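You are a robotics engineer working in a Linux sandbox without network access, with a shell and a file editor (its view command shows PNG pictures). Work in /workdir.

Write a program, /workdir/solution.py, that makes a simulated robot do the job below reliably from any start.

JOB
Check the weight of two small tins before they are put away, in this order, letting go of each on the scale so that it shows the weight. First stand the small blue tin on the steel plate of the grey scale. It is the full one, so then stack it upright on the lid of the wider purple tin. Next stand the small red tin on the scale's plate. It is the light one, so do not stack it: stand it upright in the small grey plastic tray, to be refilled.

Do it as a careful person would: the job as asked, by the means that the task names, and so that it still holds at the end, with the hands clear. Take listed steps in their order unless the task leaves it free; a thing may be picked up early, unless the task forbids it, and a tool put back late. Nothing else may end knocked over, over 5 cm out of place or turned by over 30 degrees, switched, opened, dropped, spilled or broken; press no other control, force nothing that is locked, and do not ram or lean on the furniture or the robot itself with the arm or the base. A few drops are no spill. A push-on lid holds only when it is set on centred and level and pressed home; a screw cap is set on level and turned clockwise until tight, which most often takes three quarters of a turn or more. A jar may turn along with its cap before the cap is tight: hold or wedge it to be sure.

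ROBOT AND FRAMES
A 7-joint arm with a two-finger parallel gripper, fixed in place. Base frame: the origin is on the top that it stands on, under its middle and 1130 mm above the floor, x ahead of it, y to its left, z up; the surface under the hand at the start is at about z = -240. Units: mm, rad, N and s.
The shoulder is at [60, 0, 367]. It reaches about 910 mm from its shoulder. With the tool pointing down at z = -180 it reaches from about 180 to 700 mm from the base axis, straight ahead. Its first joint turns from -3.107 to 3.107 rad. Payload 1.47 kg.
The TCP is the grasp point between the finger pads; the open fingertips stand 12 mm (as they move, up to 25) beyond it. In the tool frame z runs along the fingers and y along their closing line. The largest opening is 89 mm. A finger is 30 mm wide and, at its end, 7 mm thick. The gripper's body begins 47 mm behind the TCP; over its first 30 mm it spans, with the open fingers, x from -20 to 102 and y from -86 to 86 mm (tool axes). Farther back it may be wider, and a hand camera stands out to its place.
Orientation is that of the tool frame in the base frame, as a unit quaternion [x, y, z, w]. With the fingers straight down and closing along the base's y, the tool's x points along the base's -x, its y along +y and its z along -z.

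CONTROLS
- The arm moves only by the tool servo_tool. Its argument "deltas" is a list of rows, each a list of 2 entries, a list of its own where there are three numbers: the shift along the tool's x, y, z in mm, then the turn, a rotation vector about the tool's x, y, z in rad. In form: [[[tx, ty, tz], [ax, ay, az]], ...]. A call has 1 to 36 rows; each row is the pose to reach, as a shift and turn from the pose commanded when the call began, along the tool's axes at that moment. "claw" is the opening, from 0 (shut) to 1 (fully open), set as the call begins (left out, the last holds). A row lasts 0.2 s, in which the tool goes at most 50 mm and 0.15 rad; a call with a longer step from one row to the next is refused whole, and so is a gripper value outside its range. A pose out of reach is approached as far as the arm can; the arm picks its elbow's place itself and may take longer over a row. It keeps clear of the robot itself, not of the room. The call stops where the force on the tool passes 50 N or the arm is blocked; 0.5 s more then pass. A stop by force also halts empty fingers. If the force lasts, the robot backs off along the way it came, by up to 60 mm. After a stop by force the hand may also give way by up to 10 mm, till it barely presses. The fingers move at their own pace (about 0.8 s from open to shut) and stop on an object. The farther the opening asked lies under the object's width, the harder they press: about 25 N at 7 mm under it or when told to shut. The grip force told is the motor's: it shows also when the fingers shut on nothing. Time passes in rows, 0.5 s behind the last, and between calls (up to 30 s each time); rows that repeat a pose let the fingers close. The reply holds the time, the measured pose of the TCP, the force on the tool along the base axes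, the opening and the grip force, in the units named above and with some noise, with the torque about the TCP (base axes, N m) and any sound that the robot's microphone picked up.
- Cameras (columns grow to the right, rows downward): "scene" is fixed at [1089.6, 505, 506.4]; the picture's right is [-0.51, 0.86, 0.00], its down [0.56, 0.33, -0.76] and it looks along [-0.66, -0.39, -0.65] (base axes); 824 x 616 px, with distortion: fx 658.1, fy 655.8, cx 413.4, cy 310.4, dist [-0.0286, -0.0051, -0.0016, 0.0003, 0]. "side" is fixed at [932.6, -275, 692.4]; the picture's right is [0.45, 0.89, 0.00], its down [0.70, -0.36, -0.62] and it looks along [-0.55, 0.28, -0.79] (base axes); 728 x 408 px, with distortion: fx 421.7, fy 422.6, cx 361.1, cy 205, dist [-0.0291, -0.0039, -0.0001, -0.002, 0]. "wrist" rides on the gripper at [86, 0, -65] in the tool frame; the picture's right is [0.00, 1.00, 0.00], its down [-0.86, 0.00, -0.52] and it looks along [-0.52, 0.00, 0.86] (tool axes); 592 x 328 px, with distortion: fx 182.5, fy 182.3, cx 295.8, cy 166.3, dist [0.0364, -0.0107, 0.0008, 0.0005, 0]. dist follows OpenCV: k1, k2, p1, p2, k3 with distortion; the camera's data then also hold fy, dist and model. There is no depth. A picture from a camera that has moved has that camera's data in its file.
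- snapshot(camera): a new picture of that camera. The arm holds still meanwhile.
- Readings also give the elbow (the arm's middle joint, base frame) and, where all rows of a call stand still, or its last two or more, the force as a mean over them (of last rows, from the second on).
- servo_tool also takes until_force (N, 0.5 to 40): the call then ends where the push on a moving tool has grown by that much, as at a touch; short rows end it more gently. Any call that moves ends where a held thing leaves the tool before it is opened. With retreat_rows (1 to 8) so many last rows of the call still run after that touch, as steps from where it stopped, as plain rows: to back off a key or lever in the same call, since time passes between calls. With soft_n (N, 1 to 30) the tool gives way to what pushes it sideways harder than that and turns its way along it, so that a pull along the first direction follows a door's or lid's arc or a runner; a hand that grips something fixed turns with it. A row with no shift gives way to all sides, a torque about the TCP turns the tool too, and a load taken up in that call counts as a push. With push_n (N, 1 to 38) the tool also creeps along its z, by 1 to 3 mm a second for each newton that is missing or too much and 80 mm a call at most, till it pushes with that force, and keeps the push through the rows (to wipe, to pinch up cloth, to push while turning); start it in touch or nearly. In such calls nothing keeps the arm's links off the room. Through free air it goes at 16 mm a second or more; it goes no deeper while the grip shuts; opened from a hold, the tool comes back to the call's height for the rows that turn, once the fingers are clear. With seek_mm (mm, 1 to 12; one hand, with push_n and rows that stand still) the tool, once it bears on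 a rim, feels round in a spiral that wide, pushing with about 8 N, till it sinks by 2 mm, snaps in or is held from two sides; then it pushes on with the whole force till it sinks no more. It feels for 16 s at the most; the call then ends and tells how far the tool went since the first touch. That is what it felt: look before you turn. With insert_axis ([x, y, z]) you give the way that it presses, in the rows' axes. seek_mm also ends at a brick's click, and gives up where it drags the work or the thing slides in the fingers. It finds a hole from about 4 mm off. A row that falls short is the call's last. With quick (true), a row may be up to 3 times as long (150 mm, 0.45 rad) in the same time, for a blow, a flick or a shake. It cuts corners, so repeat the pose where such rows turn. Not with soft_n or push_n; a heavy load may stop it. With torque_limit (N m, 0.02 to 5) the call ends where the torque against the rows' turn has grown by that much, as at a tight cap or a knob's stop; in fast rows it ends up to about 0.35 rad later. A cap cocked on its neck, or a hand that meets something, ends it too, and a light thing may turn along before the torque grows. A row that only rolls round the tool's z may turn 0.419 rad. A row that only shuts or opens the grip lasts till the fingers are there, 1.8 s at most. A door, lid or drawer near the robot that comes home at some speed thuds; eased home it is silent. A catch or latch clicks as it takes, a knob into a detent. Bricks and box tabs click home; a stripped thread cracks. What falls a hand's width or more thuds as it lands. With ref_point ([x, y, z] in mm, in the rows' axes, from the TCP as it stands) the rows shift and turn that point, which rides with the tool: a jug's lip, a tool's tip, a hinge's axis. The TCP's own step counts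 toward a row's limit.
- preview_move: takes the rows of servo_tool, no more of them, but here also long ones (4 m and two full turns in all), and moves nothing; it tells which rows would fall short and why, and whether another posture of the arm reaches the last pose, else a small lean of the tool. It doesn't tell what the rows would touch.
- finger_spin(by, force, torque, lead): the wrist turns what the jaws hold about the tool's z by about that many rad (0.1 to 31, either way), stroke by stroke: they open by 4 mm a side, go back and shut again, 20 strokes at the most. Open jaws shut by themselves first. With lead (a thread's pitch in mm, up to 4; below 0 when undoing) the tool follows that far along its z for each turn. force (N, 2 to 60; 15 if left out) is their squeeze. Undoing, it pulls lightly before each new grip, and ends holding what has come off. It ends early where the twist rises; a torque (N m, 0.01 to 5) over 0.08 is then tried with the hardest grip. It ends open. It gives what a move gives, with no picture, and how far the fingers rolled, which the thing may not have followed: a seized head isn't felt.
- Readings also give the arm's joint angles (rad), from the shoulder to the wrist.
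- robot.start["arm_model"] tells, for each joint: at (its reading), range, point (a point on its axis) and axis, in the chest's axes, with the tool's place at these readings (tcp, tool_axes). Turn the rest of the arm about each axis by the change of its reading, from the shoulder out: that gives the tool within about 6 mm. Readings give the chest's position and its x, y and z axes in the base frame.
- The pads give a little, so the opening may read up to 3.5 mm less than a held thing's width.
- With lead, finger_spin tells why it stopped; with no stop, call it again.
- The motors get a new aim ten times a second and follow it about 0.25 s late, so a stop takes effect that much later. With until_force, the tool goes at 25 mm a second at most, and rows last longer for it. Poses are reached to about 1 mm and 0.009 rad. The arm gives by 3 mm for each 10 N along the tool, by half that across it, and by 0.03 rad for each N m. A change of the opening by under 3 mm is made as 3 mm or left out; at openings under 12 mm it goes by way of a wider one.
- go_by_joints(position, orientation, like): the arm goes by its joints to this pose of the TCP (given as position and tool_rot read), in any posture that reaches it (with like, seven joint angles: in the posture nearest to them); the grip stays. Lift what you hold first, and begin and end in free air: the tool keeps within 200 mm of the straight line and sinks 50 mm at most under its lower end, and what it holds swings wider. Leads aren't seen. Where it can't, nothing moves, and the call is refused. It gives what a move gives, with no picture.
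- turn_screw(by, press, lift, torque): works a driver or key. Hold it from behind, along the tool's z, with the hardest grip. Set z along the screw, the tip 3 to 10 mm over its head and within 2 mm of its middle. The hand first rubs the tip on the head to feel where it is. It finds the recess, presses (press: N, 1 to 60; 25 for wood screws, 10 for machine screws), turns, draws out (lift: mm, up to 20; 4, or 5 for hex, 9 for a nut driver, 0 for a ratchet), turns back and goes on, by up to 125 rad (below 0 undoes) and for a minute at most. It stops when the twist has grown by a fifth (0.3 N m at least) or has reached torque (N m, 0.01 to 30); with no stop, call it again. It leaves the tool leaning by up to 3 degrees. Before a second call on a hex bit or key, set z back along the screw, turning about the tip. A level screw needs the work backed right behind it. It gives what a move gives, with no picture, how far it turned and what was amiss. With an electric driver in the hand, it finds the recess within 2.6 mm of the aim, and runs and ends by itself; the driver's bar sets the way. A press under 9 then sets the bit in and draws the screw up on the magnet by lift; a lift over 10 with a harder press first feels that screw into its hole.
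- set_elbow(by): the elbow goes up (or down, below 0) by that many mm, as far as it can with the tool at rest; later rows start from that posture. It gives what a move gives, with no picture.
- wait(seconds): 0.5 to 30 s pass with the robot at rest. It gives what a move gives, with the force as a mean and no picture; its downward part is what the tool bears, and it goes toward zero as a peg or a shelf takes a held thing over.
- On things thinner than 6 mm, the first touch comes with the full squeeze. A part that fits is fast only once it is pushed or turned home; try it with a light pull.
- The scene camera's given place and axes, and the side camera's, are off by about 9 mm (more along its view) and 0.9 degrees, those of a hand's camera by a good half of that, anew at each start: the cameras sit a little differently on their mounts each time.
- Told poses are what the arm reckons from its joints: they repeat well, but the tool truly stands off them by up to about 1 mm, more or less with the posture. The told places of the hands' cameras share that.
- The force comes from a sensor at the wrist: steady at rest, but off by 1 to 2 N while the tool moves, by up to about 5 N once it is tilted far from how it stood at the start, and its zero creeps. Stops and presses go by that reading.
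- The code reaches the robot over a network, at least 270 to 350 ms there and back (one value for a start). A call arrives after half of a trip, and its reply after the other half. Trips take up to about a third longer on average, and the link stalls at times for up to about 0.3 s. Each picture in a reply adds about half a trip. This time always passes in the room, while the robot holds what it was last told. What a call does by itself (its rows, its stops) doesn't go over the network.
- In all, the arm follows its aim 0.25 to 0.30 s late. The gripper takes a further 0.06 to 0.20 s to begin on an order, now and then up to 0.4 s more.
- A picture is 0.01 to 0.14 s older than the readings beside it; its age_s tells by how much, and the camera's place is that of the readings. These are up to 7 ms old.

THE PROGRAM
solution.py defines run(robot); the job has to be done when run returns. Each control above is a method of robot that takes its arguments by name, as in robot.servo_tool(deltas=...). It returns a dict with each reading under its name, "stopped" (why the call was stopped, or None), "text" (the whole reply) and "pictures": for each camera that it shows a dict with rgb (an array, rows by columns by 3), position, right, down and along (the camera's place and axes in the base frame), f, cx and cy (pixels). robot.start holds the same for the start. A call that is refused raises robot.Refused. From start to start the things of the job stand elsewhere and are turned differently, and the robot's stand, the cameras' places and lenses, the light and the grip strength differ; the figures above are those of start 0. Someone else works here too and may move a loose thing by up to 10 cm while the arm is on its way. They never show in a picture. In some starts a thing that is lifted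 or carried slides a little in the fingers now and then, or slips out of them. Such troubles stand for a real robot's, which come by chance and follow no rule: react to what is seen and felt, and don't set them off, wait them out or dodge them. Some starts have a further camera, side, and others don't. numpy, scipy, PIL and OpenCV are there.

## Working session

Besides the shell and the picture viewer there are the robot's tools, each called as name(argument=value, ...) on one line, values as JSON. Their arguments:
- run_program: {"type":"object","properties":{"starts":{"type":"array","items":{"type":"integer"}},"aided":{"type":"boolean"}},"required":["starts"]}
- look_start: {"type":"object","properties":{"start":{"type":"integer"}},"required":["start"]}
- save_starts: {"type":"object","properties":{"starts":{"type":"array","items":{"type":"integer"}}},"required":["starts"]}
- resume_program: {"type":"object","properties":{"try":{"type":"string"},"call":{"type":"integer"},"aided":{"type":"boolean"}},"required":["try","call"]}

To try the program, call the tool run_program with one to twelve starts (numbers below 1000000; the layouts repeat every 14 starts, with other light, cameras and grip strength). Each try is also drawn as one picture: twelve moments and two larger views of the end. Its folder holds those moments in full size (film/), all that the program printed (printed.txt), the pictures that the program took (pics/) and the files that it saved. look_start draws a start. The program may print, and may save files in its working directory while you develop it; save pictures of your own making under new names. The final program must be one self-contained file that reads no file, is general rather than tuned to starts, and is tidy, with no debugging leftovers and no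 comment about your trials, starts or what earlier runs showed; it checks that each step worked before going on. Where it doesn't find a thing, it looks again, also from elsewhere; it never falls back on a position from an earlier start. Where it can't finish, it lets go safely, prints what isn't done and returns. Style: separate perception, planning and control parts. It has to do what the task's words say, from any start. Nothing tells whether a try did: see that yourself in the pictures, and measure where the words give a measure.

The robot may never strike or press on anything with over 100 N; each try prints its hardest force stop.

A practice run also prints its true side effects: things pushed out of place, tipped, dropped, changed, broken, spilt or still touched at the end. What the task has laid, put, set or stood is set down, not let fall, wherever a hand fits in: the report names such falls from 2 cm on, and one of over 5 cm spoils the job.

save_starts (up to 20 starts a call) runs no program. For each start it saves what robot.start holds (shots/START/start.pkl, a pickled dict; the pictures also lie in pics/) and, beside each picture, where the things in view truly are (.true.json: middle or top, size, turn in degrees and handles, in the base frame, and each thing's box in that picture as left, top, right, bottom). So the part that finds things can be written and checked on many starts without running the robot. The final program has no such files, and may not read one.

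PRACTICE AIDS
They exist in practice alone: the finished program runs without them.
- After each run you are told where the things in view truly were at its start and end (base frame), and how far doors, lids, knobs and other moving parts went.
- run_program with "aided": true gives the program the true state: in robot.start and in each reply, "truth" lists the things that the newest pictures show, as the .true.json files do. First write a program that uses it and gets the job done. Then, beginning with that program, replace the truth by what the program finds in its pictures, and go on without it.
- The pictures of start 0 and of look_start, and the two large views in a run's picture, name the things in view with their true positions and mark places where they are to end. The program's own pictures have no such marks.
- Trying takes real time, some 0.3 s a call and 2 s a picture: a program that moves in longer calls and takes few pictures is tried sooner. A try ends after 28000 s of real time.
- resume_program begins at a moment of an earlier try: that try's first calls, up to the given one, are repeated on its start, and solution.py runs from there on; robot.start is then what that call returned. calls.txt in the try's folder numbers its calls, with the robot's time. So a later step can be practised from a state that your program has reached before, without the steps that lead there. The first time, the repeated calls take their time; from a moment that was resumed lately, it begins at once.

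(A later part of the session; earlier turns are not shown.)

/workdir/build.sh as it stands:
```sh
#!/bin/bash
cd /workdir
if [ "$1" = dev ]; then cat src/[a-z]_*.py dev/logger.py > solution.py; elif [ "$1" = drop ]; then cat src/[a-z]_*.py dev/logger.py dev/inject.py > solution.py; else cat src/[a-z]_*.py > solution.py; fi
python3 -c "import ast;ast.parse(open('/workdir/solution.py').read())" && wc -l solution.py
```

```bash
cd /workdir && cat src/e_eyes.py src/f_plan.py
```

```text
# ======================================================================================
# Perception: looking
# ======================================================================================

def fingertip(opening):
    """How far the fingertips stand beyond the TCP."""
    return np.interp(opening, [0, 74, FULL_OPENING], [25, 19, 13])


def hide_hand(view, opening):
    """Leave the fingers and the palm out of a picture of the hand camera."""
    half, tip = opening / 2, fingertip(opening)
    parts = [box_corners((-20, -60, -60), (22, 60, -45))]
    for side in (-1, 1):
        parts.append(box_corners((-17, side * half, -50), (17, side * (half + 13), tip)))
        parts.append(box_corners((-17, side * half, -60), (17, side * (half + 44), -22)))
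    for part in parts:
        view.hide(view.hand.world(part), 6)


def without_things(view, things):
    """A copy of a view that leaves out what these things cover."""
    view = copy.copy(view)
    view.valid = view.valid.copy()
    for thing in things:
        view.hide(thing.world(thing.shape.outline * 1.05), 3)
    return view


def find_all(shapes, views, bench, strictness=1.0):
    """Those of these shapes that the views show standing on the bench."""
    found = [find_standing(shape, views, Room.LOW, Room.HIGH, bench) for shape in shapes]
    return {thing.shape: thing for thing in found if thing and thing.score > strictness * thing.shape.sure}


def fit_freely(tin, views):
    return refine(tin, views, [3, 3, 5, 0.1, 0.1, 0.1], rounds=14)


def ends_checked(tin, views):
    """A fallen tin, turned end for end if its bottom looks ringed or its lid looks plain."""
    other_way, plainer = replace(tin, axes=tin.axes * [1, -1, -1]), 0
    for view, (way, thing) in itertools.product(views, ((1, tin), (-1, other_way))):
        points, normals = tin.shape.bottom
        plain, seen = view.sample(view.cue("plain"), thing.world(points)[None])
        facing = ramp((unit(thing.local(view.placed()[0]) - points) * normals).sum(1), 0.25, 0.5)
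        plainer += way * (facing * seen * (plain - 0.55)).mean()
    return other_way if plainer < 0 else tin


def fit_closely(thing, view):
    """The pose nearby that best fits the part of a thing which a view shows. Too small a part scores 0."""
    thing = climb(thing, lambda centres, axes: view_scores(thing.shape, centres, axes, view)[0], [3, 3, 0, 0, 0, 0.03])
    shown = view_scores(thing.shape, thing.centre[None], thing.axes[None], view)[1][0]
    return replace(thing, score=thing.score * (shown > 0.25))


def find_near(thing, view, supports):
    """A thing as a close view shows it, at its last known place or standing on one of the supports, else None."""
    shape, same = thing.shape, fit_closely(thing, view)
    moved = best_of(find_standing(shape, [view], *support) for support in supports)
    if moved and moved.score > max(shape.sure, 0.6, same.score + 0.06):
        return moved
    return same if same.score > max(0.9 * shape.sure, 0.53) else None


def find_anyhow(shape, views, supports):
    """A thing on one of the supports, else None. A tin that is carried about may also lean or lie there."""
    found = best_of(find_standing(shape, views, *support) for support in supports)
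    if shape in CARRIED:
        low, high, bench = supports[0]
        starts = [found] + [find_fallen(shape, views, low, high, bench + rise) for rise in (0, 40)]
        fallen = best_of(fit_freely(start, views) for start in starts if start)
        if fallen and (found is None or fallen.score > found.score + (0.02 if fallen.tilt > UPRIGHT else 0.06)):
            found = fallen
    return found if found and found.score > shape.sure else None


class Hold:
    """A tin in the hand. Where its paint showed when it was gripped tells later how far it has slid down."""

    def __init__(self, tin, view, width):
        self.tin, self.width = tin.within(view.hand), width
        self.tin.centre[1] = 0
        tin, (points, normals) = self.tin.carried_by(view.hand), tin.shape.skin
        paint, seen = view.sample(view.cue(tin.shape.colour), tin.world(points)[None])
        shown = (seen[0] > 0) & ((unit(tin.local(view.placed()[0]) - points) * normals).sum(1) > 0.2)
        self.points, self.paint = points[shown], paint[0, shown]

    def follow(self, view):
        """Update the tin's place in the hand, if the picture shows it clearly."""
        tin = self.tin.carried_by(view.hand)
        slides = np.outer(np.arange(-6, 42, 0.5), -UP)
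        paint, seen = view.sample(view.cue(tin.shape.colour), tin.world(self.points) + slides[:, None])
        count = seen.sum(1, keepdims=True) + 1.0
        now, then = (seen * (x - (x * seen).sum(1, keepdims=True) / count) for x in (paint, self.paint))
        likeness = (now * then).sum(1) / np.sqrt((now ** 2).sum(1) * (then ** 2).sum(1) + 1)
        if likeness.max() > 0.5:
            self.tin = Thing(tin.centre + slides[likeness.argmax()], tin.axes, tin.shape, likeness.max()).within(view.hand)


class Eyes:
    """The cameras, and what is known about how each sits on its mount."""

    def __init__(self, robot):
        self.robot, start = robot, robot.start
        self.mounts = {camera: np.zeros(6) for camera in start["pictures"]}
        self.hand = tool_frame(start).within(View("wrist", start["pictures"]["wrist"], None).told)
        self.first = [self._view(camera, picture, start["opening"]) for camera, picture in start["pictures"].items()]

    def look(self, opening, camera="wrist"):
        return self._view(camera, self.robot.snapshot(camera=camera)["pictures"][camera], opening)

    def overview(self):
        return [self.look(None, camera) for camera in self.mounts if camera != "wrist"]

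    def _view(self, camera, picture, opening):
        view = View(camera, picture, self.mounts[camera])
        if camera == "wrist":
            view.hand = self.hand.carried_by(view.told)
            hide_hand(view, opening)
        return view


# ======================================================================================
# Planning
#
# A hand pose is an array (x, y, z, heading, lean): the TCP, the heading of the hand's
# camera side, and how far the fingers lean from straight down towards that heading.
# Its turn is that heading, counted from the arm's own direction.
# ======================================================================================

SHOULDER = np.array([60.0, 0.0, 367.0])
WRIST_REACH = 644.0
TURN_LIMIT, SIDE_LEAN_LIMIT, LEAN_RANGE = 2.9, 0.3, (-0.5, 0.7)
TURNS = np.radians(np.arange(-160, 161, 10))
PALM_ROOM, ROCKS_BACK = 39.0, 0.6
BLOCKED = 1e4


def azimuth(points):
    """Heading of points as seen from the arm's first joint."""
    return np.arctan2(points[..., 1] - SHOULDER[1], points[..., 0] - SHOULDER[0])


def turn_of(poses):
    return poses[..., 3] - azimuth(poses)


def polar_pose(bearing, radius, z, turn, lean):
    return np.r_[SHOULDER[:2] + radius * level(bearing)[:2], z, bearing + turn, lean]


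def shifted(pose, shift):
    return pose + np.r_[shift, 0, 0]


def tool_axes(poses):
    """The tool's x, y and z axes, as columns."""
    out, lean = level(poses[..., 3]), poses[..., 4:]
    x, z = out * np.cos(lean) + UP * np.sin(lean), out * np.sin(lean) - UP * np.cos(lean)
    return np.stack([x, np.cross(z, x), z], -1)


def hand_frame(pose):
    return Frame(pose[:3], tool_axes(pose))


def carried_points(poses, points):
    """Where points of the tool frame are at each pose."""
    return poses[..., None, :3] + points @ tool_axes(poses).swapaxes(-1, -2)


def trace(waypoints, step, turn_step):
    """Poses along straight legs between waypoints, without the first, no more than a step apart."""
    poses = []
    for start, end in zip(waypoints[:-1], waypoints[1:]):
        leg = end - start
        count = int(max(np.linalg.norm(leg[:3]) / step, np.linalg.norm(leg[3:]) / turn_step)) + 1
        poses.append(np.linspace(start, end, count + 1)[1:])
    return np.concatenate(poses)


def wrist_links(poses):
    """The middle of the arm's last link, and the centre of its wrist."""
    along, outward = tool_axes(poses)[..., 2], level(azimuth(poses))
    outward = unit(outward - along * (outward * along).sum(-1, keepdims=True))
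    return poses[..., :3] - 232 * along - 38 * outward, poses[..., :3] - 247 * along - 76 * outward


def strain(poses):
    """What poses cost the arm: little in an easy posture, BLOCKED out of reach."""
    stretch = np.linalg.norm(wrist_links(poses)[1] - SHOULDER, axis=-1)
    turn = turn_of(poses)
    cost = 2 * np.abs(turn) + 300 * (poses[..., 4] * np.sin(turn)) ** 2 + 25 * ramp(stretch, WRIST_REACH - 14, WRIST_REACH) ** 2
    return np.where((stretch > WRIST_REACH) | (np.abs(turn) > TURN_LIMIT), BLOCKED, cost)


def hand_balls(opening):
    """Balls that fill the hand, as rows (x, y, z, radius, clearance wanted) in the tool frame."""
    half, tip = opening / 2, fingertip(opening)
    side = [(x, half + 4, tip - 4, 4, 5) for x in (-11, 0, 11)]
    side += [(x, half + 7, z, 7, 6) for x in (-9, 9) for z in (tip - 14, -18)]
    side += [(0, half + 14, -37, 14, 9), (0, half + 26, -60, 16, 12), (0, 58, -82, 17, 14),
             (4, 28, -72, 25, 12), (0, 12, -115, 40, 18)]
    middle = [(4, 0, -72, 25, 12), (0, 0, -160, 42, 18), (0, 0, -200, 39, 18), (0, 0, -250, 39, 18),
              (-40, 0, -99, 22, 16), (0, -45, -165, 12, 16), (60, 0, -105, 17, 16), (93, 0, -80, 26, 16)]
    return np.r_[side, np.multiply(side, (1, -1, 1, 1, 1)), middle]


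def risk(tightness):
    return np.where(tightness > 1.15, BLOCKED, 250 * tightness ** 2)


def holding_poses(centres, held, lean):
    """Hand poses that bring a held tin's middle to each of these places with each of the TURNS."""
    poses = np.zeros((len(centres), len(TURNS), 5))
    poses[..., 3], poses[..., 4] = azimuth(centres)[:, None] + TURNS, lean
    poses[..., :3] = centres[:, None] - tool_axes(poses) @ held.centre
    return poses


def upright_grips(tin):
    """Ways to hold a standing tin from above: poses, the tin in the tool frame, and what that costs."""
    shape = tin.shape
    for lean, depth, short in itertools.product(np.radians([-16, -8, 0, 8, 15, 22, 28, 33]), (24, 16, 9, 3), (0, 8, 15)):
        fits = (shape.radius - short) * abs(np.sin(lean)) + depth * np.cos(lean) < PALM_ROOM
        if fits and (short == 0 or lean > 0.45):
            axes = tool_axes(np.array([0, 0, 0, 0, lean])).T
            held = Thing(axes @ [short, 0, depth - shape.lift], axes, shape)
            yield holding_poses(tin.centre[None], held, lean)[0], held, 40 * lean ** 2 + 0.035 * (24 - depth) ** 2 + 1.5 * short


def fallen_grips(tin):
    """The same for a tin that leans or lies: by its wall, or else by its lid and bottom."""
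    axis, bearing = tin.axes[:, 2], azimuth(tin.centre)
    turns = wrap(np.arctan2(axis[1], axis[0]) - bearing + np.arange(4) * np.pi / 2)
    if abs(axis[2]) > 0.2:
        turns = TURNS[::4] if axis[2] < -np.cos(UPRIGHT) else turns[::2]
    for turn, lean, short in itertools.product(turns, (-0.5, -0.3, 0, 0.3, 0.5, 0.7), (0, 10)):
        pose = np.r_[tin.centre, bearing + turn, lean]
        along = tool_axes(pose)[:, 2]
        pose = shifted(pose, -along * (short + max(tin.shape.depth_along(along @ axis) - PALM_ROOM, 0)))
        yield pose[None], tin.within(hand_frame(pose)), 20 * lean ** 2 + 1.5 * short


def righting_costs(axes, outward):
    """What is left to do after a tin with these axes is let go on the bench.

    One that leans a little rocks back to stand. One that lies is best left with its lid
    away from the arm, since the hand can then tip it up.
    """
    tilt = np.arccos(np.clip(axes[..., 2], -1, 1))
    lying = 260 - 60 * (axes * outward).sum(-1) + 150 * (np.abs(tilt - np.pi / 2) > 0.42)
    return np.where(tilt < ROCKS_BACK, 300 * tilt ** 2, lying)


class Planner:
    """Chooses where to grip, let go, look and pass. It steers away from poses that have failed."""

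    DETOUR = 400

    def __init__(self, room):
        self.room, self.chosen, self.failed = room, None, []

    def note_failure(self):
        if self.chosen is not None:
            self.failed.append(self.chosen)

    def site(self, target, tin):
        """A target as a thing. Target None stands for the nearest spots of the bench that leave room to tip a tin up."""
        if target is not None:
            return self.room.things[target]
        places, under = self.room.open_places, np.r_[tin.centre[:2], self.room.bench]
        centres = places + tin.shape.radius * UP
        cramped = risk(np.maximum(1 - self.room.gaps(centres[:, None] + (tin.shape.radius + 10) * ring(12), [tin.shape]).min(1) / 25, 0))
        for lean, most in ((LEAN_RANGE[0], 45), (-0.3, BLOCKED), (LEAN_RANGE[1], BLOCKED)):
            poses = np.c_[centres, azimuth(centres), np.full(len(centres), lean)]
            cramped += np.minimum(self._stance_costs(poses, tin.shape), most)
        roomy = places[cramped < cramped.min() + 40]
        return Thing(under, np.eye(3), Bench(roomy[np.argsort(flat_distance(roomy, under))[:16]] - under))

    def grasp(self, tin, target, now):
        """The pose in which to grip a tin, and where that takes it: to the target, or else to the bench (None)."""
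        least, best = BLOCKED, None
        for stop, detour in ((target, 0), (None, self.DETOUR)):
            site = self.site(stop, tin)
            for poses, held, cost in (upright_grips if tin.tilt < UPRIGHT else fallen_grips)(tin):
                costs = detour + cost + self._stance_costs(poses, tin.shape) + 2 * np.abs(poses[:, 3:] - now[3:]).sum(1)
                if costs.min() < least:
                    onward = self._releases(held, site, (0,))[1].min(0)
                    costs += (onward + 8 * np.abs(turn_of(poses)[:, None] - TURNS)).min(1)
                    if costs.min() < least:
                        least, best = costs.min(), (poses[costs.argmin()], stop)
        if best is None:
            raise Trouble(f"no clear grip of the {tin.shape.name} was found")
        self.chosen = best[0]
        return best

    def release(self, held, site, now):
        """The pose in which a held tin just meets the site where it is to be let go."""
        poses, costs = self._releases(held, site, (0, -0.06, 0.06, -0.12, 0.12))
        costs += 4 * np.abs(TURNS - turn_of(now))
        if costs.min() >= BLOCKED:
            raise Trouble(f"the {held.shape.name} cannot be set on the {site.shape.name} as it is held")
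        self.chosen = poses.reshape(-1, 5)[costs.argmin()]
        return self.chosen

    def hover(self, pose, top, held):
        """The pose straight above, with the fingers or the held tin clear of a height and of small clutter."""
        if held is None:
            return shifted(pose, (top + 45 - pose[2]) * UP)
        return shifted(pose, (max(top + 25, self.room.bench + 65) - held.carried_by(hand_frame(pose)).foot) * UP)

    def viewpoint(self, hover, target, opening, held):
        """A pose at or near a hover from which the held tin does not hide the target."""
        backs = (50, 35, 20, 0) if isinstance(target, Tin) else (0,)
        return self._first_clear([shifted(hover, -back * level(hover[3])) for back in backs], opening, held)

    def clear_above(self, pose, opening, held):
        return self._first_clear([shifted(pose, rise * UP) for rise in range(0, 300, 30)], opening, held)

    def path(self, start, goal, opening, held):
        """Waypoints that lead up, across on a short and low way that is clear, and down."""
        ways = [[start, goal]]
        for end, out in itertools.product((start, goal), ring(8)):
            ways.append([start, shifted(end, 120 * out), goal])
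        lengths = [flat_distance(way[1:], way[:-1]).sum() for way in ways]
        options = [(0.25 * length + rise, way, rise) for way, length in zip(ways, lengths) for rise in range(0, 400, 15)]
        ends = self._crowding(np.array([start, goal]), opening, held)
        least, best = BLOCKED, None
        for cost, way, rise in sorted(options, key=lambda option: option[0]):
            if cost >= least:
                break
            across = np.array(way)
            across[:, 2] = max(start[2], goal[2]) + rise
            poses = trace([*across, goal], 14, 0.1)
            cost += 4 * risk(max(self._crowding(poses, opening, held).max() - min(ends.max(), 0.7), 0))
            cost += BLOCKED * (strain(poses) >= BLOCKED).any()
            if cost < least:
                least, best = cost, [*across, goal]
        if best is None or risk(ends[1]) >= BLOCKED:
            raise Trouble("no clear path was found")
        return best

    def _releases(self, held, site, slants):
        """Poses that set a held tin down, by spot and lean, then by turn, and their costs."""
        axis, spots, on_bench = held.axes[:, 2], site.shape.spots, isinstance(site.shape, Bench)
        upright = np.arctan2(axis[0], -axis[2])
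        leans = upright + np.r_[slants, [-0.4, 0.4, -upright] if on_bench else []]
        poses, costs = [np.zeros((1, len(TURNS), 5))], [np.full((1, len(TURNS)), BLOCKED)]
        for lean in np.unique(np.clip(leans, *LEAN_RANGE)):
            cosine = np.clip(axis @ [np.sin(lean), 0, -np.cos(lean)], -1, 1)
            if on_bench or np.arccos(cosine) < UPRIGHT:
                centres = site.world(spots) + held.shape.depth_along(cosine) * UP
                these = holding_poses(centres, held, lean)
                cost = self._stance_costs(these, held.shape)
                cost += risk(self._load_tightness(shifted(these[:, :1], 20 * UP), held, [held.shape, site.shape], 10))
                cost += (0.3 * flat_distance(spots, 0) + 0.35 * np.maximum(flat_distance(centres, SHOULDER) - 620, 0))[:, None]
                cost += (righting_costs(tool_axes(these) @ axis, level(azimuth(these))) if on_bench
                         else 3000 * np.arccos(cosine) ** 2)
                poses.append(these)
                costs.append(cost)
        return np.concatenate(poses), np.concatenate(costs)

    def _stance_costs(self, poses, shape):
        """What it costs to stand at these poses with the fingers open round a tin."""
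        costs = strain(poses) + BLOCKED * (np.abs(poses[..., 4] * np.sin(turn_of(poses))) > SIDE_LEAN_LIMIT)
        free = costs < BLOCKED
        costs[free] += risk(self._tightness(poses[free], FULL_OPENING, [shape]))
        for pose in self.failed:
            costs += 60 * np.exp(-(((poses - pose) / [25, 25, 25, 0.4, 0.3]) ** 2).sum(-1))
        return costs

    def _first_clear(self, poses, opening, held):
        poses = np.array(poses)
        return poses[np.argmin(risk(self._crowding(poses, opening, held)) + strain(poses) + 5 * np.arange(len(poses)))]

    def _crowding(self, poses, opening, held):
        """Tightness of the hand together with what it holds."""
        if held is None:
            return self._tightness(poses, opening, [])
        return np.maximum(self._tightness(poses, opening, [held.shape]), self._load_tightness(poses, held, [held.shape], 18))

    def _tightness(self, poses, opening, without):
        """0 where the hand keeps all the clearances that it wants, 1 where it would touch something."""
        balls = hand_balls(opening)
        centres = np.concatenate([carried_points(poses, balls[:, :3]), np.stack(wrist_links(poses), -2)], -2)
        gaps = self.room.gaps(centres, without) - np.r_[balls[:, 3], 42, 54]
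        gaps[..., -1] -= 25 * ramp(poses[..., 4], 0.2, 0.5)
        return np.maximum(1 - gaps / np.r_[balls[:, 4], 20, 20], 0).max(-1)

    def _load_tightness(self, poses, held, without, wanted):
        gaps = self.room.gaps(carried_points(poses, held.world(held.shape.outline)), without)
        return np.maximum(1 - gaps / wanted, 0).max(-1)


def sweep_poses(bearings, height):
    """Overlapping views of the bench, from changing sides so that they also true the camera."""
    stances = itertools.cycle([(590, 0, 0.3), (490, 0.9, 0.14), (590, 0, 0.3), (490, -0.9, 0.14)])
    return [polar_pose(bearing, radius, height, turn, lean) for bearing, (radius, turn, lean) in zip(bearings, stances)]


def poses_at_ends(tin, height):
    """Views of both ends of a fallen tin."""
    eyes = tin.centre + np.outer([150, -150], unit(tin.axes[:, 2] * [1, 1, 0]))
    return [polar_pose(azimuth(eye), np.clip(flat_distance(eye, SHOULDER) - 50, 400, 740), height, 0, 0.4) for eye in eyes]


def poses_around(point, height):
    """Views that show a place and what stands round it."""
    bearing, radius = azimuth(point), np.clip(flat_distance(point, SHOULDER), 480, 700)
    return [polar_pose(bearing + aside, radius + out, height, 0, 0.3)
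            for aside, out in ((0, -100), (-0.1, -20), (0, 30), (0.12, -20))]
```

```bash
cd /workdir && cat src/g_arm.py src/h_job.py; cat dev/logger.py dev/inject.py; cat show.sh ev.sh
```

```text
# ======================================================================================
# Control: the arm
# ======================================================================================

class Arm:
    """The robot, commanded in hand poses."""

    ROWS = 30

    def __init__(self, robot):
        self.robot, self.reading = robot, robot.start

    @property
    def tool(self):
        return tool_frame(self.reading)

    @property
    def opening(self):
        return self.reading["opening"]

    @property
    def pose(self):
        tool, joints = self.tool, self.reading["joint angles"]
        about = azimuth(tool.centre) - joints[4] - joints[6]
        heading = about + wrap(np.arctan2(tool.axes[0, 1], -tool.axes[1, 1]) - about)
        return np.r_[tool.centre, heading, np.arctan2(tool.axes[2, 0], -tool.axes[2, 2])]

    @property
    def is_twisted(self):
        """Whether the elbow has swung far out to one side."""
        return abs(self.reading["joint angles"][2]) > 0.5

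    def is_at(self, pose, distance, angle):
        error = hand_frame(pose).within(self.tool)
        return np.linalg.norm(error.centre) < distance and Rotation.from_matrix(error.axes).magnitude() < angle

    def move(self, waypoints, step):
        """Go through free air, and make sure of having arrived."""
        goal = waypoints[-1]
        for way in (waypoints, [goal]):
            stopped = self._follow(trace([self.pose, *way], step, 0.12))
            if stopped:
                raise Trouble(f"a move was {stopped}")
            if self.is_at(goal, 3.0, 0.025):
                return
            if not self.is_at(goal, 25.0, 0.2):
                break
        if not self.is_at(goal, 6.0, 0.04):
            raise Trouble("the arm fell short of a pose")

    def rise(self, height):
        self.move([shifted(self.pose, height * UP)], 20)

    def feel(self, above, goal, force, gentle=0.0):
        """Go down from above a pose, more slowly over the last stretch; return whether something ended that early."""
        slow = shifted(goal, gentle * UP)
        poses = np.r_[trace([self.pose, above, slow], 5, 0.02), trace([slow, goal], 2.5, 0.02)]
        return bool(self._follow(poses, until_force=force))

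    def set_opening(self, opening):
        self._call("servo_tool", deltas=[[[0, 0, 0], [0, 0, 0]]], claw=float(opening / FULL_OPENING))

    def wait(self, seconds):
        self._call("wait", seconds=seconds)

    def straighten(self, pose):
        """Go to a pose in free air by the joints, so as to end with the elbow up and the wrist untwisted."""
        like = np.array([azimuth(pose), 0.5, 0, 2.0, 0, 0.4, -turn_of(pose)])
        turn = Rotation.from_matrix(tool_axes(pose)).as_quat()
        self._call("go_by_joints", position=pose[:3].tolist(), orientation=turn.tolist(), like=like.tolist())

    def _follow(self, poses, **options):
        for first in range(0, len(poses), self.ROWS):
            part, tool = poses[first:first + self.ROWS], self.tool
            turns = Rotation.from_matrix(tool.axes.T @ tool_axes(part)).as_rotvec()
            stopped = self._call("servo_tool", deltas=np.stack([tool.local(part[:, :3]), turns], 1).tolist(), **options)
            if stopped or not self.is_at(part[-1], 25.0, 0.2):
                return stopped
        return None

    def _call(self, control, **arguments):
        try:
            self.reading = getattr(self.robot, control)(**arguments)
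        except self.robot.Refused as refusal:
            raise Trouble(f"{control} was refused: {refusal}") from refusal
        return self.reading["stopped"]


# ======================================================================================
# Control: the job
# ======================================================================================

STEPS = ((BLUE, SCALE), (BLUE, PURPLE), (RED, SCALE), (RED, TRAY))
SURVEY_HEIGHT, SEARCH_HEIGHT = NOMINAL_BENCH + 410, NOMINAL_BENCH + 210
SWEEP, WIDE_SWEEP = np.linspace(1.05, -0.4, 8), np.linspace(-0.7, 1.4, 9)
SQUEEZE, WEIGHING_TIME, ATTEMPTS = 18.0, 2.0, 20


class Job:
    """Carries out the steps, looking before each touch and checking after it."""

    def __init__(self, robot):
        self.arm, self.eyes = Arm(robot), Eyes(robot)
        self.room = self.plan = self.hold = None

    @property
    def held(self):
        """The held tin in the tool frame, if any."""
        return self.hold and self.hold.tin

    def has_tin(self):
        return self.hold is not None and abs(self.arm.opening - self.hold.width) < 7

    def check_hold(self):
        if not self.has_tin():
            raise Trouble(f"the {self.held.shape.name} has left the hand")

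    # Looking

    def look(self):
        """A picture of the hand camera. A held tin is followed in it, then left out of it."""
        view = self.eyes.look(self.arm.opening)
        if self.hold is None:
            return view
        self.check_hold()
        self.hold.follow(view)
        return without_things(view, [self.held.carried_by(view.hand)])

    def views_from(self, poses):
        views = []
        for pose in poses:
            if self.plan:
                self.travel(self.plan.clear_above(pose, self.arm.opening, self.held))
            else:
                self.arm.move([pose], 45)
            views.append(self.look())
        return views

    def survey(self):
        """Look over the bench from high above: true the cameras, find the things and map the rest."""
        self.arm.rise(SURVEY_HEIGHT + 60 - self.arm.pose[2])
        poses = sweep_poses(SWEEP, SURVEY_HEIGHT)
        self.arm.straighten(shifted(poses[0], 60 * UP))
        views = self.views_from(poses)
        bench = true_cameras(views, self.eyes.first, NOMINAL_BENCH, Room.LOW, Room.HIGH)
        things = find_all(SHAPES, views + self.eyes.first, bench)
        if len(things) < len(SHAPES):
            again = self.views_from(sweep_poses(WIDE_SWEEP, SURVEY_HEIGHT + 40)) + self.eyes.overview()
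            things.update(find_all([shape for shape in SHAPES if shape not in things], views + again, bench, 0.88))
        for shape in SHAPES:
            if shape not in things:
                raise Trouble(f"the {shape.name} was not found")
        views += self.views_from(poses_around(things[TRAY].centre, SURVEY_HEIGHT))
        bare, raised = stereo_points(views, bench, Room.LOW, Room.HIGH)
        self.room = Room(bench, bare, raised, find_stand(views, np.r_[bare, raised]), things.values())
        self.plan = Planner(self.room)

    def uncovered(self, shape, view):
        """A view without the tins that may stand on a thing."""
        loose = [tin for tin in CARRIED if self.hold is None or tin is not self.held.shape]
        return without_things(view, [self.room.things[tin] for tin in loose if shape not in CARRIED])

    def spot(self, shape, view):
        """A thing at or near its last known place, if a close view shows it."""
        known = self.room.things[shape]
        return find_near(known, self.uncovered(shape, view), self.room.supports(shape, known.centre - 130, known.centre + 130))

    def locate(self, shape):
        """Find a thing again, from here or else from elsewhere; return whether nothing has moved.

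        With the hand empty, the things round it are checked as well.
        """
        view, known = self.look(), self.room.things[shape]
        neighbours = [] if self.hold else self.room.neighbours(known, 230)
        moved = [thing for thing in (self.spot(other, view) for other in neighbours) if thing and self.room.is_new(thing)]
        for thing in moved:
            self.room.note(thing)
        found = self.spot(shape, view) or self.search(shape, known.centre)
        in_place = not moved and not self.room.is_new(found)
        self.room.note(found)
        return in_place

    def search(self, shape, last):
        """Look for a thing round where it last was, then all over the bench."""
        height = SEARCH_HEIGHT - (50 if self.hold else 0)
        for poses, low, high in ((poses_around(last, height), last - 200, last + 200),
                                 (sweep_poses(WIDE_SWEEP, height + 90), Room.LOW, Room.HIGH)):
            views = [self.uncovered(shape, view) for view in self.views_from(poses) + self.eyes.overview()]
            found = find_anyhow(shape, views, self.room.supports(shape, low, high))
            if found and found.tilt > UPRIGHT:
                views += self.views_from(poses_at_ends(found, height))
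                found = fit_freely(ends_checked(fit_freely(found, views), views), views)
            if found:
                return found
        raise Trouble(f"the {shape.name} is nowhere to be seen")

    def close_in(self, shape, stance):
        """Go to the pose that `stance` plans for a thing, until the thing is seen in place from there."""
        for _ in range(4):
            self.travel(stance())
            if self.locate(shape):
                return
        raise Trouble(f"the {shape.name} is never where it was last seen")

    def stands_on(self, shape, target):
        self.locate(shape)
        return self.room.carrier(self.room.things[shape]) is target

    # Moving

    def travel(self, goal):
        """Go to a pose by a clear path. Wide turns swing the elbow out, so the empty hand makes them by the joints."""
        now = self.arm.pose
        if self.hold is None and (self.arm.is_twisted or abs(turn_of(goal) - turn_of(now)) > 1.0):
            bearing = np.clip(azimuth(now), -0.2, 1.0)
            self.follow_path(polar_pose(bearing, 540, SURVEY_HEIGHT, turn_of(now), 0))
            self.arm.straighten(polar_pose(bearing, 540, SURVEY_HEIGHT, turn_of(goal), 0))
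        self.follow_path(goal)

    def follow_path(self, goal):
        self.arm.move(self.plan.path(self.arm.pose, goal, self.arm.opening, self.held), 25 if self.hold else 45)

    def descend(self, hover, goal, force, gentle=0.0):
        """Feel the way down from a hover; return whether something was met."""
        if not self.arm.is_at(hover, 14, 0.06):
            self.travel(hover)
        return self.arm.feel(hover, goal, force, gentle)

    # Handling

    def pick(self, shape, target):
        """Take a tin up. Return where that grip can take it: to the target, or only to the bench (None)."""
        def plan():
            tin = self.room.things[shape]
            pose, stop = self.plan.grasp(tin, target, self.arm.pose)
            return self.plan.hover(pose, tin.top, None), pose, stop

        self.close_in(shape, lambda: plan()[0])
        tin, (hover, pose, stop) = self.room.things[shape], plan()
        if self.descend(hover, pose, 6) or not self.arm.is_at(pose, 5, 0.04):
            raise Trouble(f"the hand did not get down round the {shape.name}")
        width = 2 * shape.depth_along(np.round(tin.axes[:, 2] @ tool_axes(pose)[:, 1]))
        self.arm.set_opening(width - SQUEEZE)
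        if abs(self.arm.opening - width) > 7:
            raise Trouble(f"the fingers did not close on the {shape.name}")
        self.hold = Hold(tin, self.eyes.look(self.arm.opening), self.arm.opening)
        self.arm.move([self.plan.hover(self.arm.pose, tin.foot, self.held)], 15)
        return stop

    def place(self, target):
        """Set the held tin down by touch, on a target or on the bench (None), and let go of it."""
        name, here = self.held.shape.name, self.held.carried_by(self.arm.tool)

        def plan():
            site = self.plan.site(target, here)
            pose = self.plan.release(self.held, site, self.arm.pose)
            return self.plan.hover(pose, site.top, self.held), pose

        if target:
            self.close_in(target, lambda: self.plan.viewpoint(plan()[0], target, self.arm.opening, self.held))
        hover, pose = plan()
        touched = self.descend(hover, shifted(pose, (-12 if target else -25) * UP), 4, gentle=22)
        self.check_hold()
        if not touched or self.arm.pose[2] > pose[2] + (16 if target else 45):
            raise Trouble(f"the {name} did not come to rest where it should")
        self.let_go(self.held.carried_by(hand_frame(pose)))

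    def let_go(self, tin):
        """Open the hand round a tin that is borne, and rise clear of it."""
        self.arm.set_opening(FULL_OPENING)
        self.hold = None
        if tin.tilt < ROCKS_BACK:
            tin = Thing(np.r_[tin.centre[:2], tin.foot + tin.shape.lift], np.eye(3), tin.shape)
        self.room.note(tin)
        self.arm.move([self.plan.hover(self.arm.pose, tin.top, None)], 15)

    def recover(self, shape):
        """Get clear of whatever was met. If the hand is empty, find out how the tin has come to rest."""
        last = self.arm.tool.centre if self.hold else self.room.things[shape].centre
        if self.hold is None or self.has_tin():
            self.plan.note_failure()
        if not self.has_tin():
            self.hold = None
            self.arm.set_opening(FULL_OPENING)
        if self.arm.pose[2] < SEARCH_HEIGHT:
            self.arm.rise(40 if self.hold else 70)
        if self.hold is None:
            self.arm.wait(2.0)
            self.room.note(self.search(shape, last))

    def transfer(self, shape, target):
        """Stand a tin on a target. One that has fallen over, or sits badly in the hand, goes by way of the bench."""
        stop, setbacks, upset = target, 0, False
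        for _ in range(ATTEMPTS):
            try:
                if upset:
                    self.recover(shape)
                    upset = False
                if self.hold is None:
                    stop, setbacks = self.pick(shape, target), 0
                self.place(stop)
                if stop:
                    self.arm.wait(WEIGHING_TIME if target is SCALE else 0.5)
                    if not self.stands_on(shape, target):
                        raise Trouble(f"the {shape.name} does not stand on the {target.name}")
                    return
            except Trouble as trouble:
                print(f"Trying again: {trouble}.")
                setbacks, upset = setbacks + 1, True
                stop = stop if setbacks < 3 else None
        raise Trouble(f"{ATTEMPTS} attempts did not stand the {shape.name} on the {target.name}")

    def inspect(self, shape, target):
        """Look whether a tin still stands where it was put, and put it right if not."""
        tin = self.room.things[shape]
        above = self.plan.hover(np.r_[tin.centre, azimuth(tin.centre), 0], tin.top + 10, None)
        self.travel(self.plan.clear_above(above, FULL_OPENING, None))
        if not self.stands_on(shape, target):
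            self.transfer(shape, target)

    def withdraw(self):
        """End with the hand empty and clear, setting down first what it may still hold."""
        if self.has_tin():
            try:
                self.place(None)
            except Trouble:
                self.arm.feel(self.arm.pose, shifted(self.arm.pose, (self.room.bench - self.arm.pose[2]) * UP), 4)
        self.hold = None
        self.arm.set_opening(FULL_OPENING)
        self.arm.rise(max(SEARCH_HEIGHT + 60 - self.arm.pose[2], 0))


def run(robot):
    job, done = Job(robot), 0
    try:
        job.survey()
        for shape, target in STEPS:
            job.transfer(shape, target)
            done += 1
            print(f"Done: the {shape.name} was stood on the {target.name}.")
        job.inspect(BLUE, PURPLE)
    except Trouble as trouble:
        print(f"Stopped: {trouble}.")
        for shape, target in STEPS[done:] or [(BLUE, PURPLE)]:
            print(f"Not done: standing the {shape.name} on the {target.name}.")
    try:
        job.withdraw()
    except Trouble as trouble:
        print(f"The hand could not be withdrawn: {trouble}.")


# ---- development logging (not part of the final program) ----
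import pickle as _pickle, time as _time, traceback as _tb
np.set_printoptions(precision=2, suppress=True, linewidth=200)
_LOG = []; _TRUTH = {}
_SHORT = {'tin of metal polish': 'blue', 'tin of valve compound': 'red', 'tin of car wax': 'purple', 'screw tray': 'tray', 'scale pan': 'scale'}
def _fmt(x):
    if isinstance(x, Thing):
        return '%s c=%s ax=%s hd=%.0f s=%.2f' % (x.shape.name, x.centre.round(1), x.axes[:, 2].round(2), np.degrees(np.arctan2(x.axes[1, 0], x.axes[0, 0])), x.score)
    if isinstance(x, np.ndarray) and x.shape == (5,):
        return '%s turn %.0f lean %.0f' % (x[:3].round(1), np.degrees(x[3] - azimuth(x)), np.degrees(x[4]))
    if isinstance(x, list): return ' > '.join(_fmt(y) for y in x[1:-1])
    return str(x)
class _Spy:
    def __init__(s, robot):
        s._r = robot; s.start = robot.start; s.Refused = robot.Refused; s.n = 0
        _LOG.append(('start', {}, s._plain(robot.start))); s._truth(robot.start)
    def _plain(s, r):
        d = {k: v for k, v in dict(r).items() if k != 'pictures'}
        d['pictures'] = {c: {k: (cv2.imencode('.png', np.ascontiguousarray(v))[1] if k == 'rgb' else v) for k, v in dict(p).items()} for c, p in (r.get('pictures') or {}).items()}
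        return d
    def _truth(s, r):
        for t in r.get('truth') or []:
            if t['name'] in _SHORT and ('centre' in t or t['name'] in ('scale pan', 'screw tray')):
                c = (tuple(t.get('centre', t.get('top'))), t.get('tilt'))
                old = _TRUTH.get(t['name'])
                if old is None or np.abs(np.subtract(old[0][:2], c[0][:2])).max() > 1.5 or old[1] != c[1] and None not in (old[1], c[1]):
                    print('      TRUTH', _SHORT[t['name']], c, t.get('yaw')); _TRUTH[t['name']] = c
    def __getattr__(s, name):
        def call(**k):
            s.n += 1
            r = getattr(s._r, name)(**k)
            _LOG.append((name, k, s._plain(r)))
            if name == 'snapshot': print(' %d snap %s' % (s.n, k['camera']))
            else: print(' %d %s rows=%s %s t=%s p=%s F=%s op=%s/%s q=%s %s' % (s.n, name[:5], len(k.get('deltas', [])), {a: b for a, b in k.items() if a in ('claw', 'until_force')} or '', r.get('time'), r.get('position'), r.get('contact_force'), r.get('opening'), r.get('grasp_force'), np.round(r.get('joint angles'), 2), r.get('stopped') or ''))
            s._truth(r)
            return r
        return call
def _traced(owner, name, show=_fmt):
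    f = owner[name] if isinstance(owner, dict) else getattr(owner, name)
    def g(*a, **k):
        t = _time.process_time()
        try: out = f(*a, **k)
        except Trouble as e:
            print('   #', name, 'TROUBLE', e); raise
        print('   #', name, '%.1fs' % (_time.process_time() - t), show(out) if name != 'follow' else _fmt(a[0].tin)); return out
    if isinstance(owner, dict): owner[name] = g
    else: setattr(owner, name, g)
for _n in ('find_near', 'true_cameras', 'find_anyhow'): _traced(globals(), _n)
_traced(globals(), 'stereo_points', lambda o: len(o[1]))
_traced(Planner, 'grasp', lambda o: _fmt(o[0]) + ' ' + (o[1].name if o[1] else 'bench'))
_traced(Planner, 'release'); _traced(Hold, 'follow')
_traced(Planner, 'path', lambda o: 'z=%.0f vias=%d' % (o[0][2], len(o) - 3))
_room_init = Room.__init__
def _init(self, bench, bare, points, stand, things):
    print("   # stand", stand.centre.round(), "%.2f" % stand.score)
    things = list(things)
    for t in things: print('   # survey', _fmt(t))
    _pickle.dump((bench, bare.astype(np.float32), points.astype(np.float32), [(t.shape.name, t.centre, t.axes) for t in things]), open('room.pkl', 'wb'))
    _room_init(self, bench, bare, points, stand, things)
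Room.__init__ = _init
_eyes_init = Eyes.__init__; _EYES = []
def _einit(self, robot):
    _eyes_init(self, robot); _EYES.append(self)
Eyes.__init__ = _einit
_run = run
def run(robot):
    try: _run(_Spy(robot))
    except Exception: print(_tb.format_exc())
    finally:
        _pickle.dump((_LOG, _EYES[0].mounts), open('log.pkl', 'wb')); print(' ' * 2500)

# ---- development: let the tin fall over edges, to practise the recovery ----
_JOB = []; _job_init = Job.__init__
def _jinit(self, robot):
    _job_init(self, robot); _JOB.append(self)
    self._rng = np.random.default_rng(int(np.asarray(robot.start['pictures']['scene']['rgb']).sum()) + SEED); self._due = False; self._left = DROPS
Job.__init__ = _jinit
_transfer = Job.transfer
def _tr(self, shape, target):
    self._due = self._left > 0 and (target in WHICH); return _transfer(self, shape, target)
Job.transfer = _tr
_arm_follow = Arm._follow
def _dropping(self, poses, **options):
    job = _JOB[0]
    if job._due and job.hold and not options and flat_distance(poses[0], poses[-1]) > 100:
        under = carried_points(poses, job.held.centre[None])[:, 0]; under[:, 2] = job.room.bench + 15
        gaps = job.room.gaps(under, [job.held.shape])
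        ok = np.flatnonzero((gaps > -6) & (gaps < 30) & (np.arange(len(poses)) > 1) & (np.arange(len(poses)) < len(poses) - 1))
        if len(ok):
            k = job._rng.choice(ok); job._due = False; job._left -= 1
            _arm_follow(self, poses[:k + 1]); width = self.opening
            print('   # INJECT drop at', under[k].round(), 'gap %.0f' % gaps[k])
            self.set_opening(FULL_OPENING); self.set_opening(width - 20)
            return 'stopped: the held thing left the tool (injected)'
    return _arm_follow(self, poses, **options)
Arm._follow = _dropping
SEED, DROPS, WHICH = 0, 4, (SCALE, PURPLE, TRAY)
#!/bin/bash
# show.sh folder [from-line] : compact log
grep -v "^ *$" /workdir/runs/$1/printed.txt | sed -e 's/ q=\[[^]]*\]//' -e 's/servo rows=/s/' -e 's/, /,/g' -e 's/  */ /g' -e 's/\.0\b//g' -e 's/; the commanded.*//' -e 's/the force on the tool changed by as much as was asked/TOUCH/' | cut -c1-170
#!/bin/bash
./show.sh $1 | grep "find_anyhow\|Trying\|Done\|Stopped\|INJECT\|Traceback\|Error\|could not\|TRUTH\|# grasp\|find_near.*None\|stopped\|claw" | awk '/claw/{print "  " $1, $4, $5, $7, $9; next} {print}' | awk '/TRUTH/{t=$0; next} {if(t!="") print t; t=""; if($0!=p) print; p=$0}' | sed -e 's/# //' -e 's/ hd=[-0-9]*//' -e 's/ [0-9.]*s / /' -e 's/ ax=\[0. 0. 1.\]//' | grep -v "^  [0-9]* .*} t=" | cut -c1-130
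```

```bash
cd /workdir && ./build.sh dev
```

```text
1604 solution.py
```

run_program(starts=[3,4,5,13], aided=true)

```text
start 3: the program ran to its end; ended at 793 s after 332 calls; force stops 0; side effects: none; picture: runs/010_start3/film.png
truly, at the start (base frame, mm): tin of metal polish middle [462.0, 449.0, -210.0], turned 7.0 degrees; scale pan top [672.0, 262.0, -194.0], turned 135.0 degrees; tin of car wax middle [403.0, 120.0, -215.0], turned -135.0 degrees; tin of valve compound middle [602.0, 468.0, -215.0], turned 63.0 degrees; screw tray top [571.0, -218.0, -236.0], turned -20.0 degrees; middle pipe clamp tail stop middle [124.0, 251.0, -198.0], slid to 0.0 (shut 0.0, open 540.0)
truly, at the end (base frame, mm): tin of metal polish middle [368.0, 95.0, -160.0], turned -125.0 degrees; scale pan top [672.0, 262.0, -194.0], turned 135.0 degrees; tin of car wax middle [368.0, 96.0, -215.0], turned -132.0 degrees; tin of valve compound middle [572.0, -217.0, -211.0], turned 4.0 degrees; screw tray top [572.0, -218.0, -236.0], turned -20.0 degrees; hex nut middle [156.0, -127.0, 4.0], turned -135.0 degrees; hex nut middle [191.0, -163.0, 5.0], turned -135.0 degrees; hex nut middle [226.0, -198.0, 5.0], turned -135.0 degrees; sanding blank middle [587.0, 64.0, -225.0], turned -65.0 degrees; middle pipe clamp tail stop middle [123.0, 251.0, -198.0], slid to 0.0 (shut 0.0, open 540.0); scale plate middle [672.0, 262.0, -197.0], slid to 0.4 (shut 0.0, open 8.0)
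truly, parts that move: middle pipe clamp tail stop slides from 0 (shut) to 540 (open) mm: 0 at the start, 0 to 0 on the way, 0 at the end; tare button slides from 0 (shut) to 6 (open) mm: -0 at the start, -0 to -0 on the way, -0 at the end; scale plate slides from 0 (shut) to 8 (open) mm: 0.4 at the start, 0.4 to 0.8 on the way, 0.4 at the end; tailstock crank turns from 0 (shut) to 1440 (open) degrees: 0 at the start, 0 to 0 on the way, 0 at the end; lathe mandrel turns from 0 (shut) to 360 (open) degrees: 0 at the start, 0 to 0 on the way, 0 at the end; lathe speed dial turns from 0 (shut) to 180 (open) degrees: 0 at the start, 0 to 0 on the way, 0 at the end; lathe switch turns from 0 (shut) to 50 (open) degrees: -0 at the start, -0 to -0 on the way, -0 at the end; short pipe clamp tail stop slides from 0 (shut) to 370 (open) mm: 0 at the start, 0 to 0 on the way, 0 at the end

start 4: the program ran to its end; ended at 225 s after 83 calls; force stops 0; side effects: none; picture: runs/010_start4/film.png
truly, at the start (base frame, mm): tin of metal polish middle [414.0, 501.0, -210.0], turned -89.0 degrees; scale pan top [672.0, 262.0, -194.0], turned 135.0 degrees; tin of car wax middle [403.0, 120.0, -215.0], turned -135.0 degrees; tin of valve compound middle [585.0, 460.0, -215.0], turned 50.0 degrees; screw tray top [690.0, -41.0, -236.0], turned 71.0 degrees; middle pipe clamp tail stop middle [124.0, 251.0, -198.0], slid to 0.0 (shut 0.0, open 540.0); hex nut middle [156.0, -127.0, 4.0], turned -135.0 degrees; hex nut middle [191.0, -163.0, 5.0], turned -135.0 degrees
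truly, at the end (base frame, mm): tin of metal polish middle [402.0, 119.0, -160.0], turned -125.0 degrees; scale pan top [672.0, 262.0, -194.0], turned 135.0 degrees; tin of car wax middle [403.0, 120.0, -215.0], turned -135.0 degrees; tin of valve compound middle [691.0, -41.0, -211.0], turned 5.0 degrees; screw tray top [691.0, -41.0, -236.0], turned 71.0 degrees; sanding blank middle [587.0, 64.0, -225.0], turned -65.0 degrees; hex nut middle [156.0, -127.0, 4.0], turned -135.0 degrees; hex nut middle [191.0, -163.0, 5.0], turned -135.0 degrees; hex nut middle [226.0, -198.0, 5.0], turned -135.0 degrees; scale plate middle [672.0, 262.0, -197.0], slid to 0.4 (shut 0.0, open 8.0); middle pipe clamp tail stop middle [124.0, 251.0, -198.0], slid to 0.0 (shut 0.0, open 540.0); bench scale middle [686.0, 276.0, -216.0], turned 135.0 degrees; screw tray middle [691.0, -41.0, -225.0], turned 71.0 degrees
truly, parts that move: middle pipe clamp tail stop slides from 0 (shut) to 540 (open) mm: 0 at the start, 0 to 0 on the way, 0 at the end; tare button slides from 0 (shut) to 6 (open) mm: -0 at the start, -0 to -0 on the way, -0 at the end; scale plate slides from 0 (shut) to 8 (open) mm: 0.4 at the start, 0.4 to 0.7 on the way, 0.4 at the end; tailstock crank turns from 0 (shut) to 1440 (open) degrees: 0 at the start, 0 to 0 on the way, 0 at the end; lathe mandrel turns from 0 (shut) to 360 (open) degrees: 0 at the start, 0 to 0 on the way, 0 at the end; lathe speed dial turns from 0 (shut) to 180 (open) degrees: 0 at the start, 0 to 0 on the way, 0 at the end; lathe switch turns from 0 (shut) to 50 (open) degrees: -0 at the start, -0 to -0 on the way, -0 at the end; short pipe clamp tail stop slides from 0 (shut) to 370 (open) mm: 0 at the start, 0 to 0 on the way, 0 at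 the end

start 5: the program ran to its end; ended at 227 s after 85 calls; force stops 0; side effects: none; picture: runs/010_start5/film.png
truly, at the start (base frame, mm): tin of metal polish middle [481.0, 279.0, -210.0], turned 105.0 degrees; scale pan top [672.0, 191.0, -194.0], turned 135.0 degrees; tin of car wax middle [403.0, 50.0, -215.0], turned -135.0 degrees; tin of valve compound middle [435.0, 438.0, -215.0], turned 64.0 degrees; screw tray top [595.0, -214.0, -236.0], turned -130.0 degrees; scale plate middle [672.0, 191.0, -197.0], slid to 0.4 (shut 0.0, open 8.0); tare button middle [711.0, 336.0, -184.0], slid to -0.0 (shut 0.0, open 6.0); bench scale middle [686.0, 205.0, -216.0], turned 135.0 degrees; sanding blank middle [587.0, -7.0, -225.0], turned -65.0 degrees; hex bolt middle [813.0, 39.0, -232.0], turned -95.0 degrees
truly, at the end (base frame, mm): tin of metal polish middle [405.0, 49.0, -160.0], turned 80.0 degrees; scale pan top [672.0, 191.0, -194.0], turned 135.0 degrees; tin of car wax middle [403.0, 50.0, -215.0], turned -135.0 degrees; tin of valve compound middle [595.0, -215.0, -211.0], turned -8.0 degrees; screw tray top [595.0, -214.0, -236.0], turned -130.0 degrees; sanding blank middle [587.0, -7.0, -225.0], turned -65.0 degrees; hex nut middle [156.0, -198.0, 4.0], turned -135.0 degrees; hex nut middle [191.0, -233.0, 5.0], turned -135.0 degrees; hex nut middle [226.0, -269.0, 5.0], turned -135.0 degrees; scale plate middle [672.0, 191.0, -197.0], slid to 0.4 (shut 0.0, open 8.0); middle pipe clamp tail stop middle [124.0, 180.0, -198.0], slid to 0.0 (shut 0.0, open 540.0); bench scale middle [686.0, 205.0, -216.0], turned 135.0 degrees; screw tray middle [595.0, -214.0, -225.0], turned -130.0 degrees
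truly, parts that move: scale plate slides from 0 (shut) to 8 (open) mm: 0.4 at the start, 0.4 to 0.7 on the way, 0.4 at the end; tare button slides from 0 (shut) to 6 (open) mm: -0 at the start, -0 to -0 on the way, -0 at the end; tailstock crank turns from 0 (shut) to 1440 (open) degrees: 0 at the start, 0 to 0 on the way, 0 at the end; lathe mandrel turns from 0 (shut) to 360 (open) degrees: 0 at the start, 0 to 0 on the way, 0 at the end; lathe speed dial turns from 0 (shut) to 180 (open) degrees: 0 at the start, 0 to 0 on the way, 0 at the end; lathe switch turns from 0 (shut) to 50 (open) degrees: -0 at the start, -0 to -0 on the way, -0 at the end; middle pipe clamp tail stop slides from 0 (shut) to 540 (open) mm: 0 at the start, 0 to 0 on the way, 0 at the end

start 13: the program ran to its end; ended at 239 s after 89 calls; force stops 0; side effects: none; picture: runs/010_start13/film.png
truly, at the start (base frame, mm): tin of metal polish middle [481.0, 313.0, -210.0], turned 76.0 degrees; scale pan top [672.0, 191.0, -194.0], turned 135.0 degrees; tin of car wax middle [403.0, 49.0, -215.0], turned -135.0 degrees; tin of valve compound middle [551.0, 429.0, -215.0], turned 14.0 degrees; screw tray top [634.0, -206.0, -236.0], turned -5.0 degrees; middle pipe clamp tail stop middle [124.0, 180.0, -198.0], slid to 0.0 (shut 0.0, open 540.0); scale plate middle [672.0, 191.0, -197.0], slid to 0.4 (shut 0.0, open 8.0)
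truly, at the end (base frame, mm): tin of metal polish middle [402.0, 48.0, -160.0], turned 47.0 degrees; scale pan top [672.0, 191.0, -194.0], turned 135.0 degrees; tin of car wax middle [403.0, 49.0, -215.0], turned -135.0 degrees; tin of valve compound middle [634.0, -206.0, -211.0], turned -94.0 degrees; screw tray top [634.0, -206.0, -236.0], turned -5.0 degrees; sanding blank middle [587.0, -7.0, -225.0], turned -65.0 degrees; hex nut middle [156.0, -198.0, 4.0], turned -135.0 degrees; hex nut middle [191.0, -233.0, 5.0], turned -135.0 degrees; hex nut middle [226.0, -269.0, 5.0], turned -135.0 degrees; scale plate middle [672.0, 191.0, -197.0], slid to 0.4 (shut 0.0, open 8.0); middle pipe clamp tail stop middle [124.0, 180.0, -198.0], slid to 0.0 (shut 0.0, open 540.0); bench scale middle [686.0, 205.0, -216.0], turned 135.0 degrees; screw tray middle [634.0, -206.0, -225.0], turned -5.0 degrees
truly, parts that move: middle pipe clamp tail stop slides from 0 (shut) to 540 (open) mm: 0 at the start, 0 to 0 on the way, 0 at the end; scale plate slides from 0 (shut) to 8 (open) mm: 0.4 at the start, 0.4 to 0.9 on the way, 0.4 at the end; tare button slides from 0 (shut) to 6 (open) mm: -0 at the start, -0 to -0 on the way, -0 at the end; tailstock crank turns from 0 (shut) to 1440 (open) degrees: 0 at the start, 0 to 0 on the way, 0 at the end; lathe mandrel turns from 0 (shut) to 360 (open) degrees: 0 at the start, 0 to 0 on the way, 0 at the end; lathe speed dial turns from 0 (shut) to 180 (open) degrees: 0 at the start, 0 to 0 on the way, 0 at the end; lathe switch turns from 0 (shut) to 50 (open) degrees: -0 at the start, -0 to -0 on the way, -0 at the end; shop vacuum switch turns from 0 (shut) to 50 (open) degrees: -0 at the start, -0 to -0 on the way, -0 at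 the end
```

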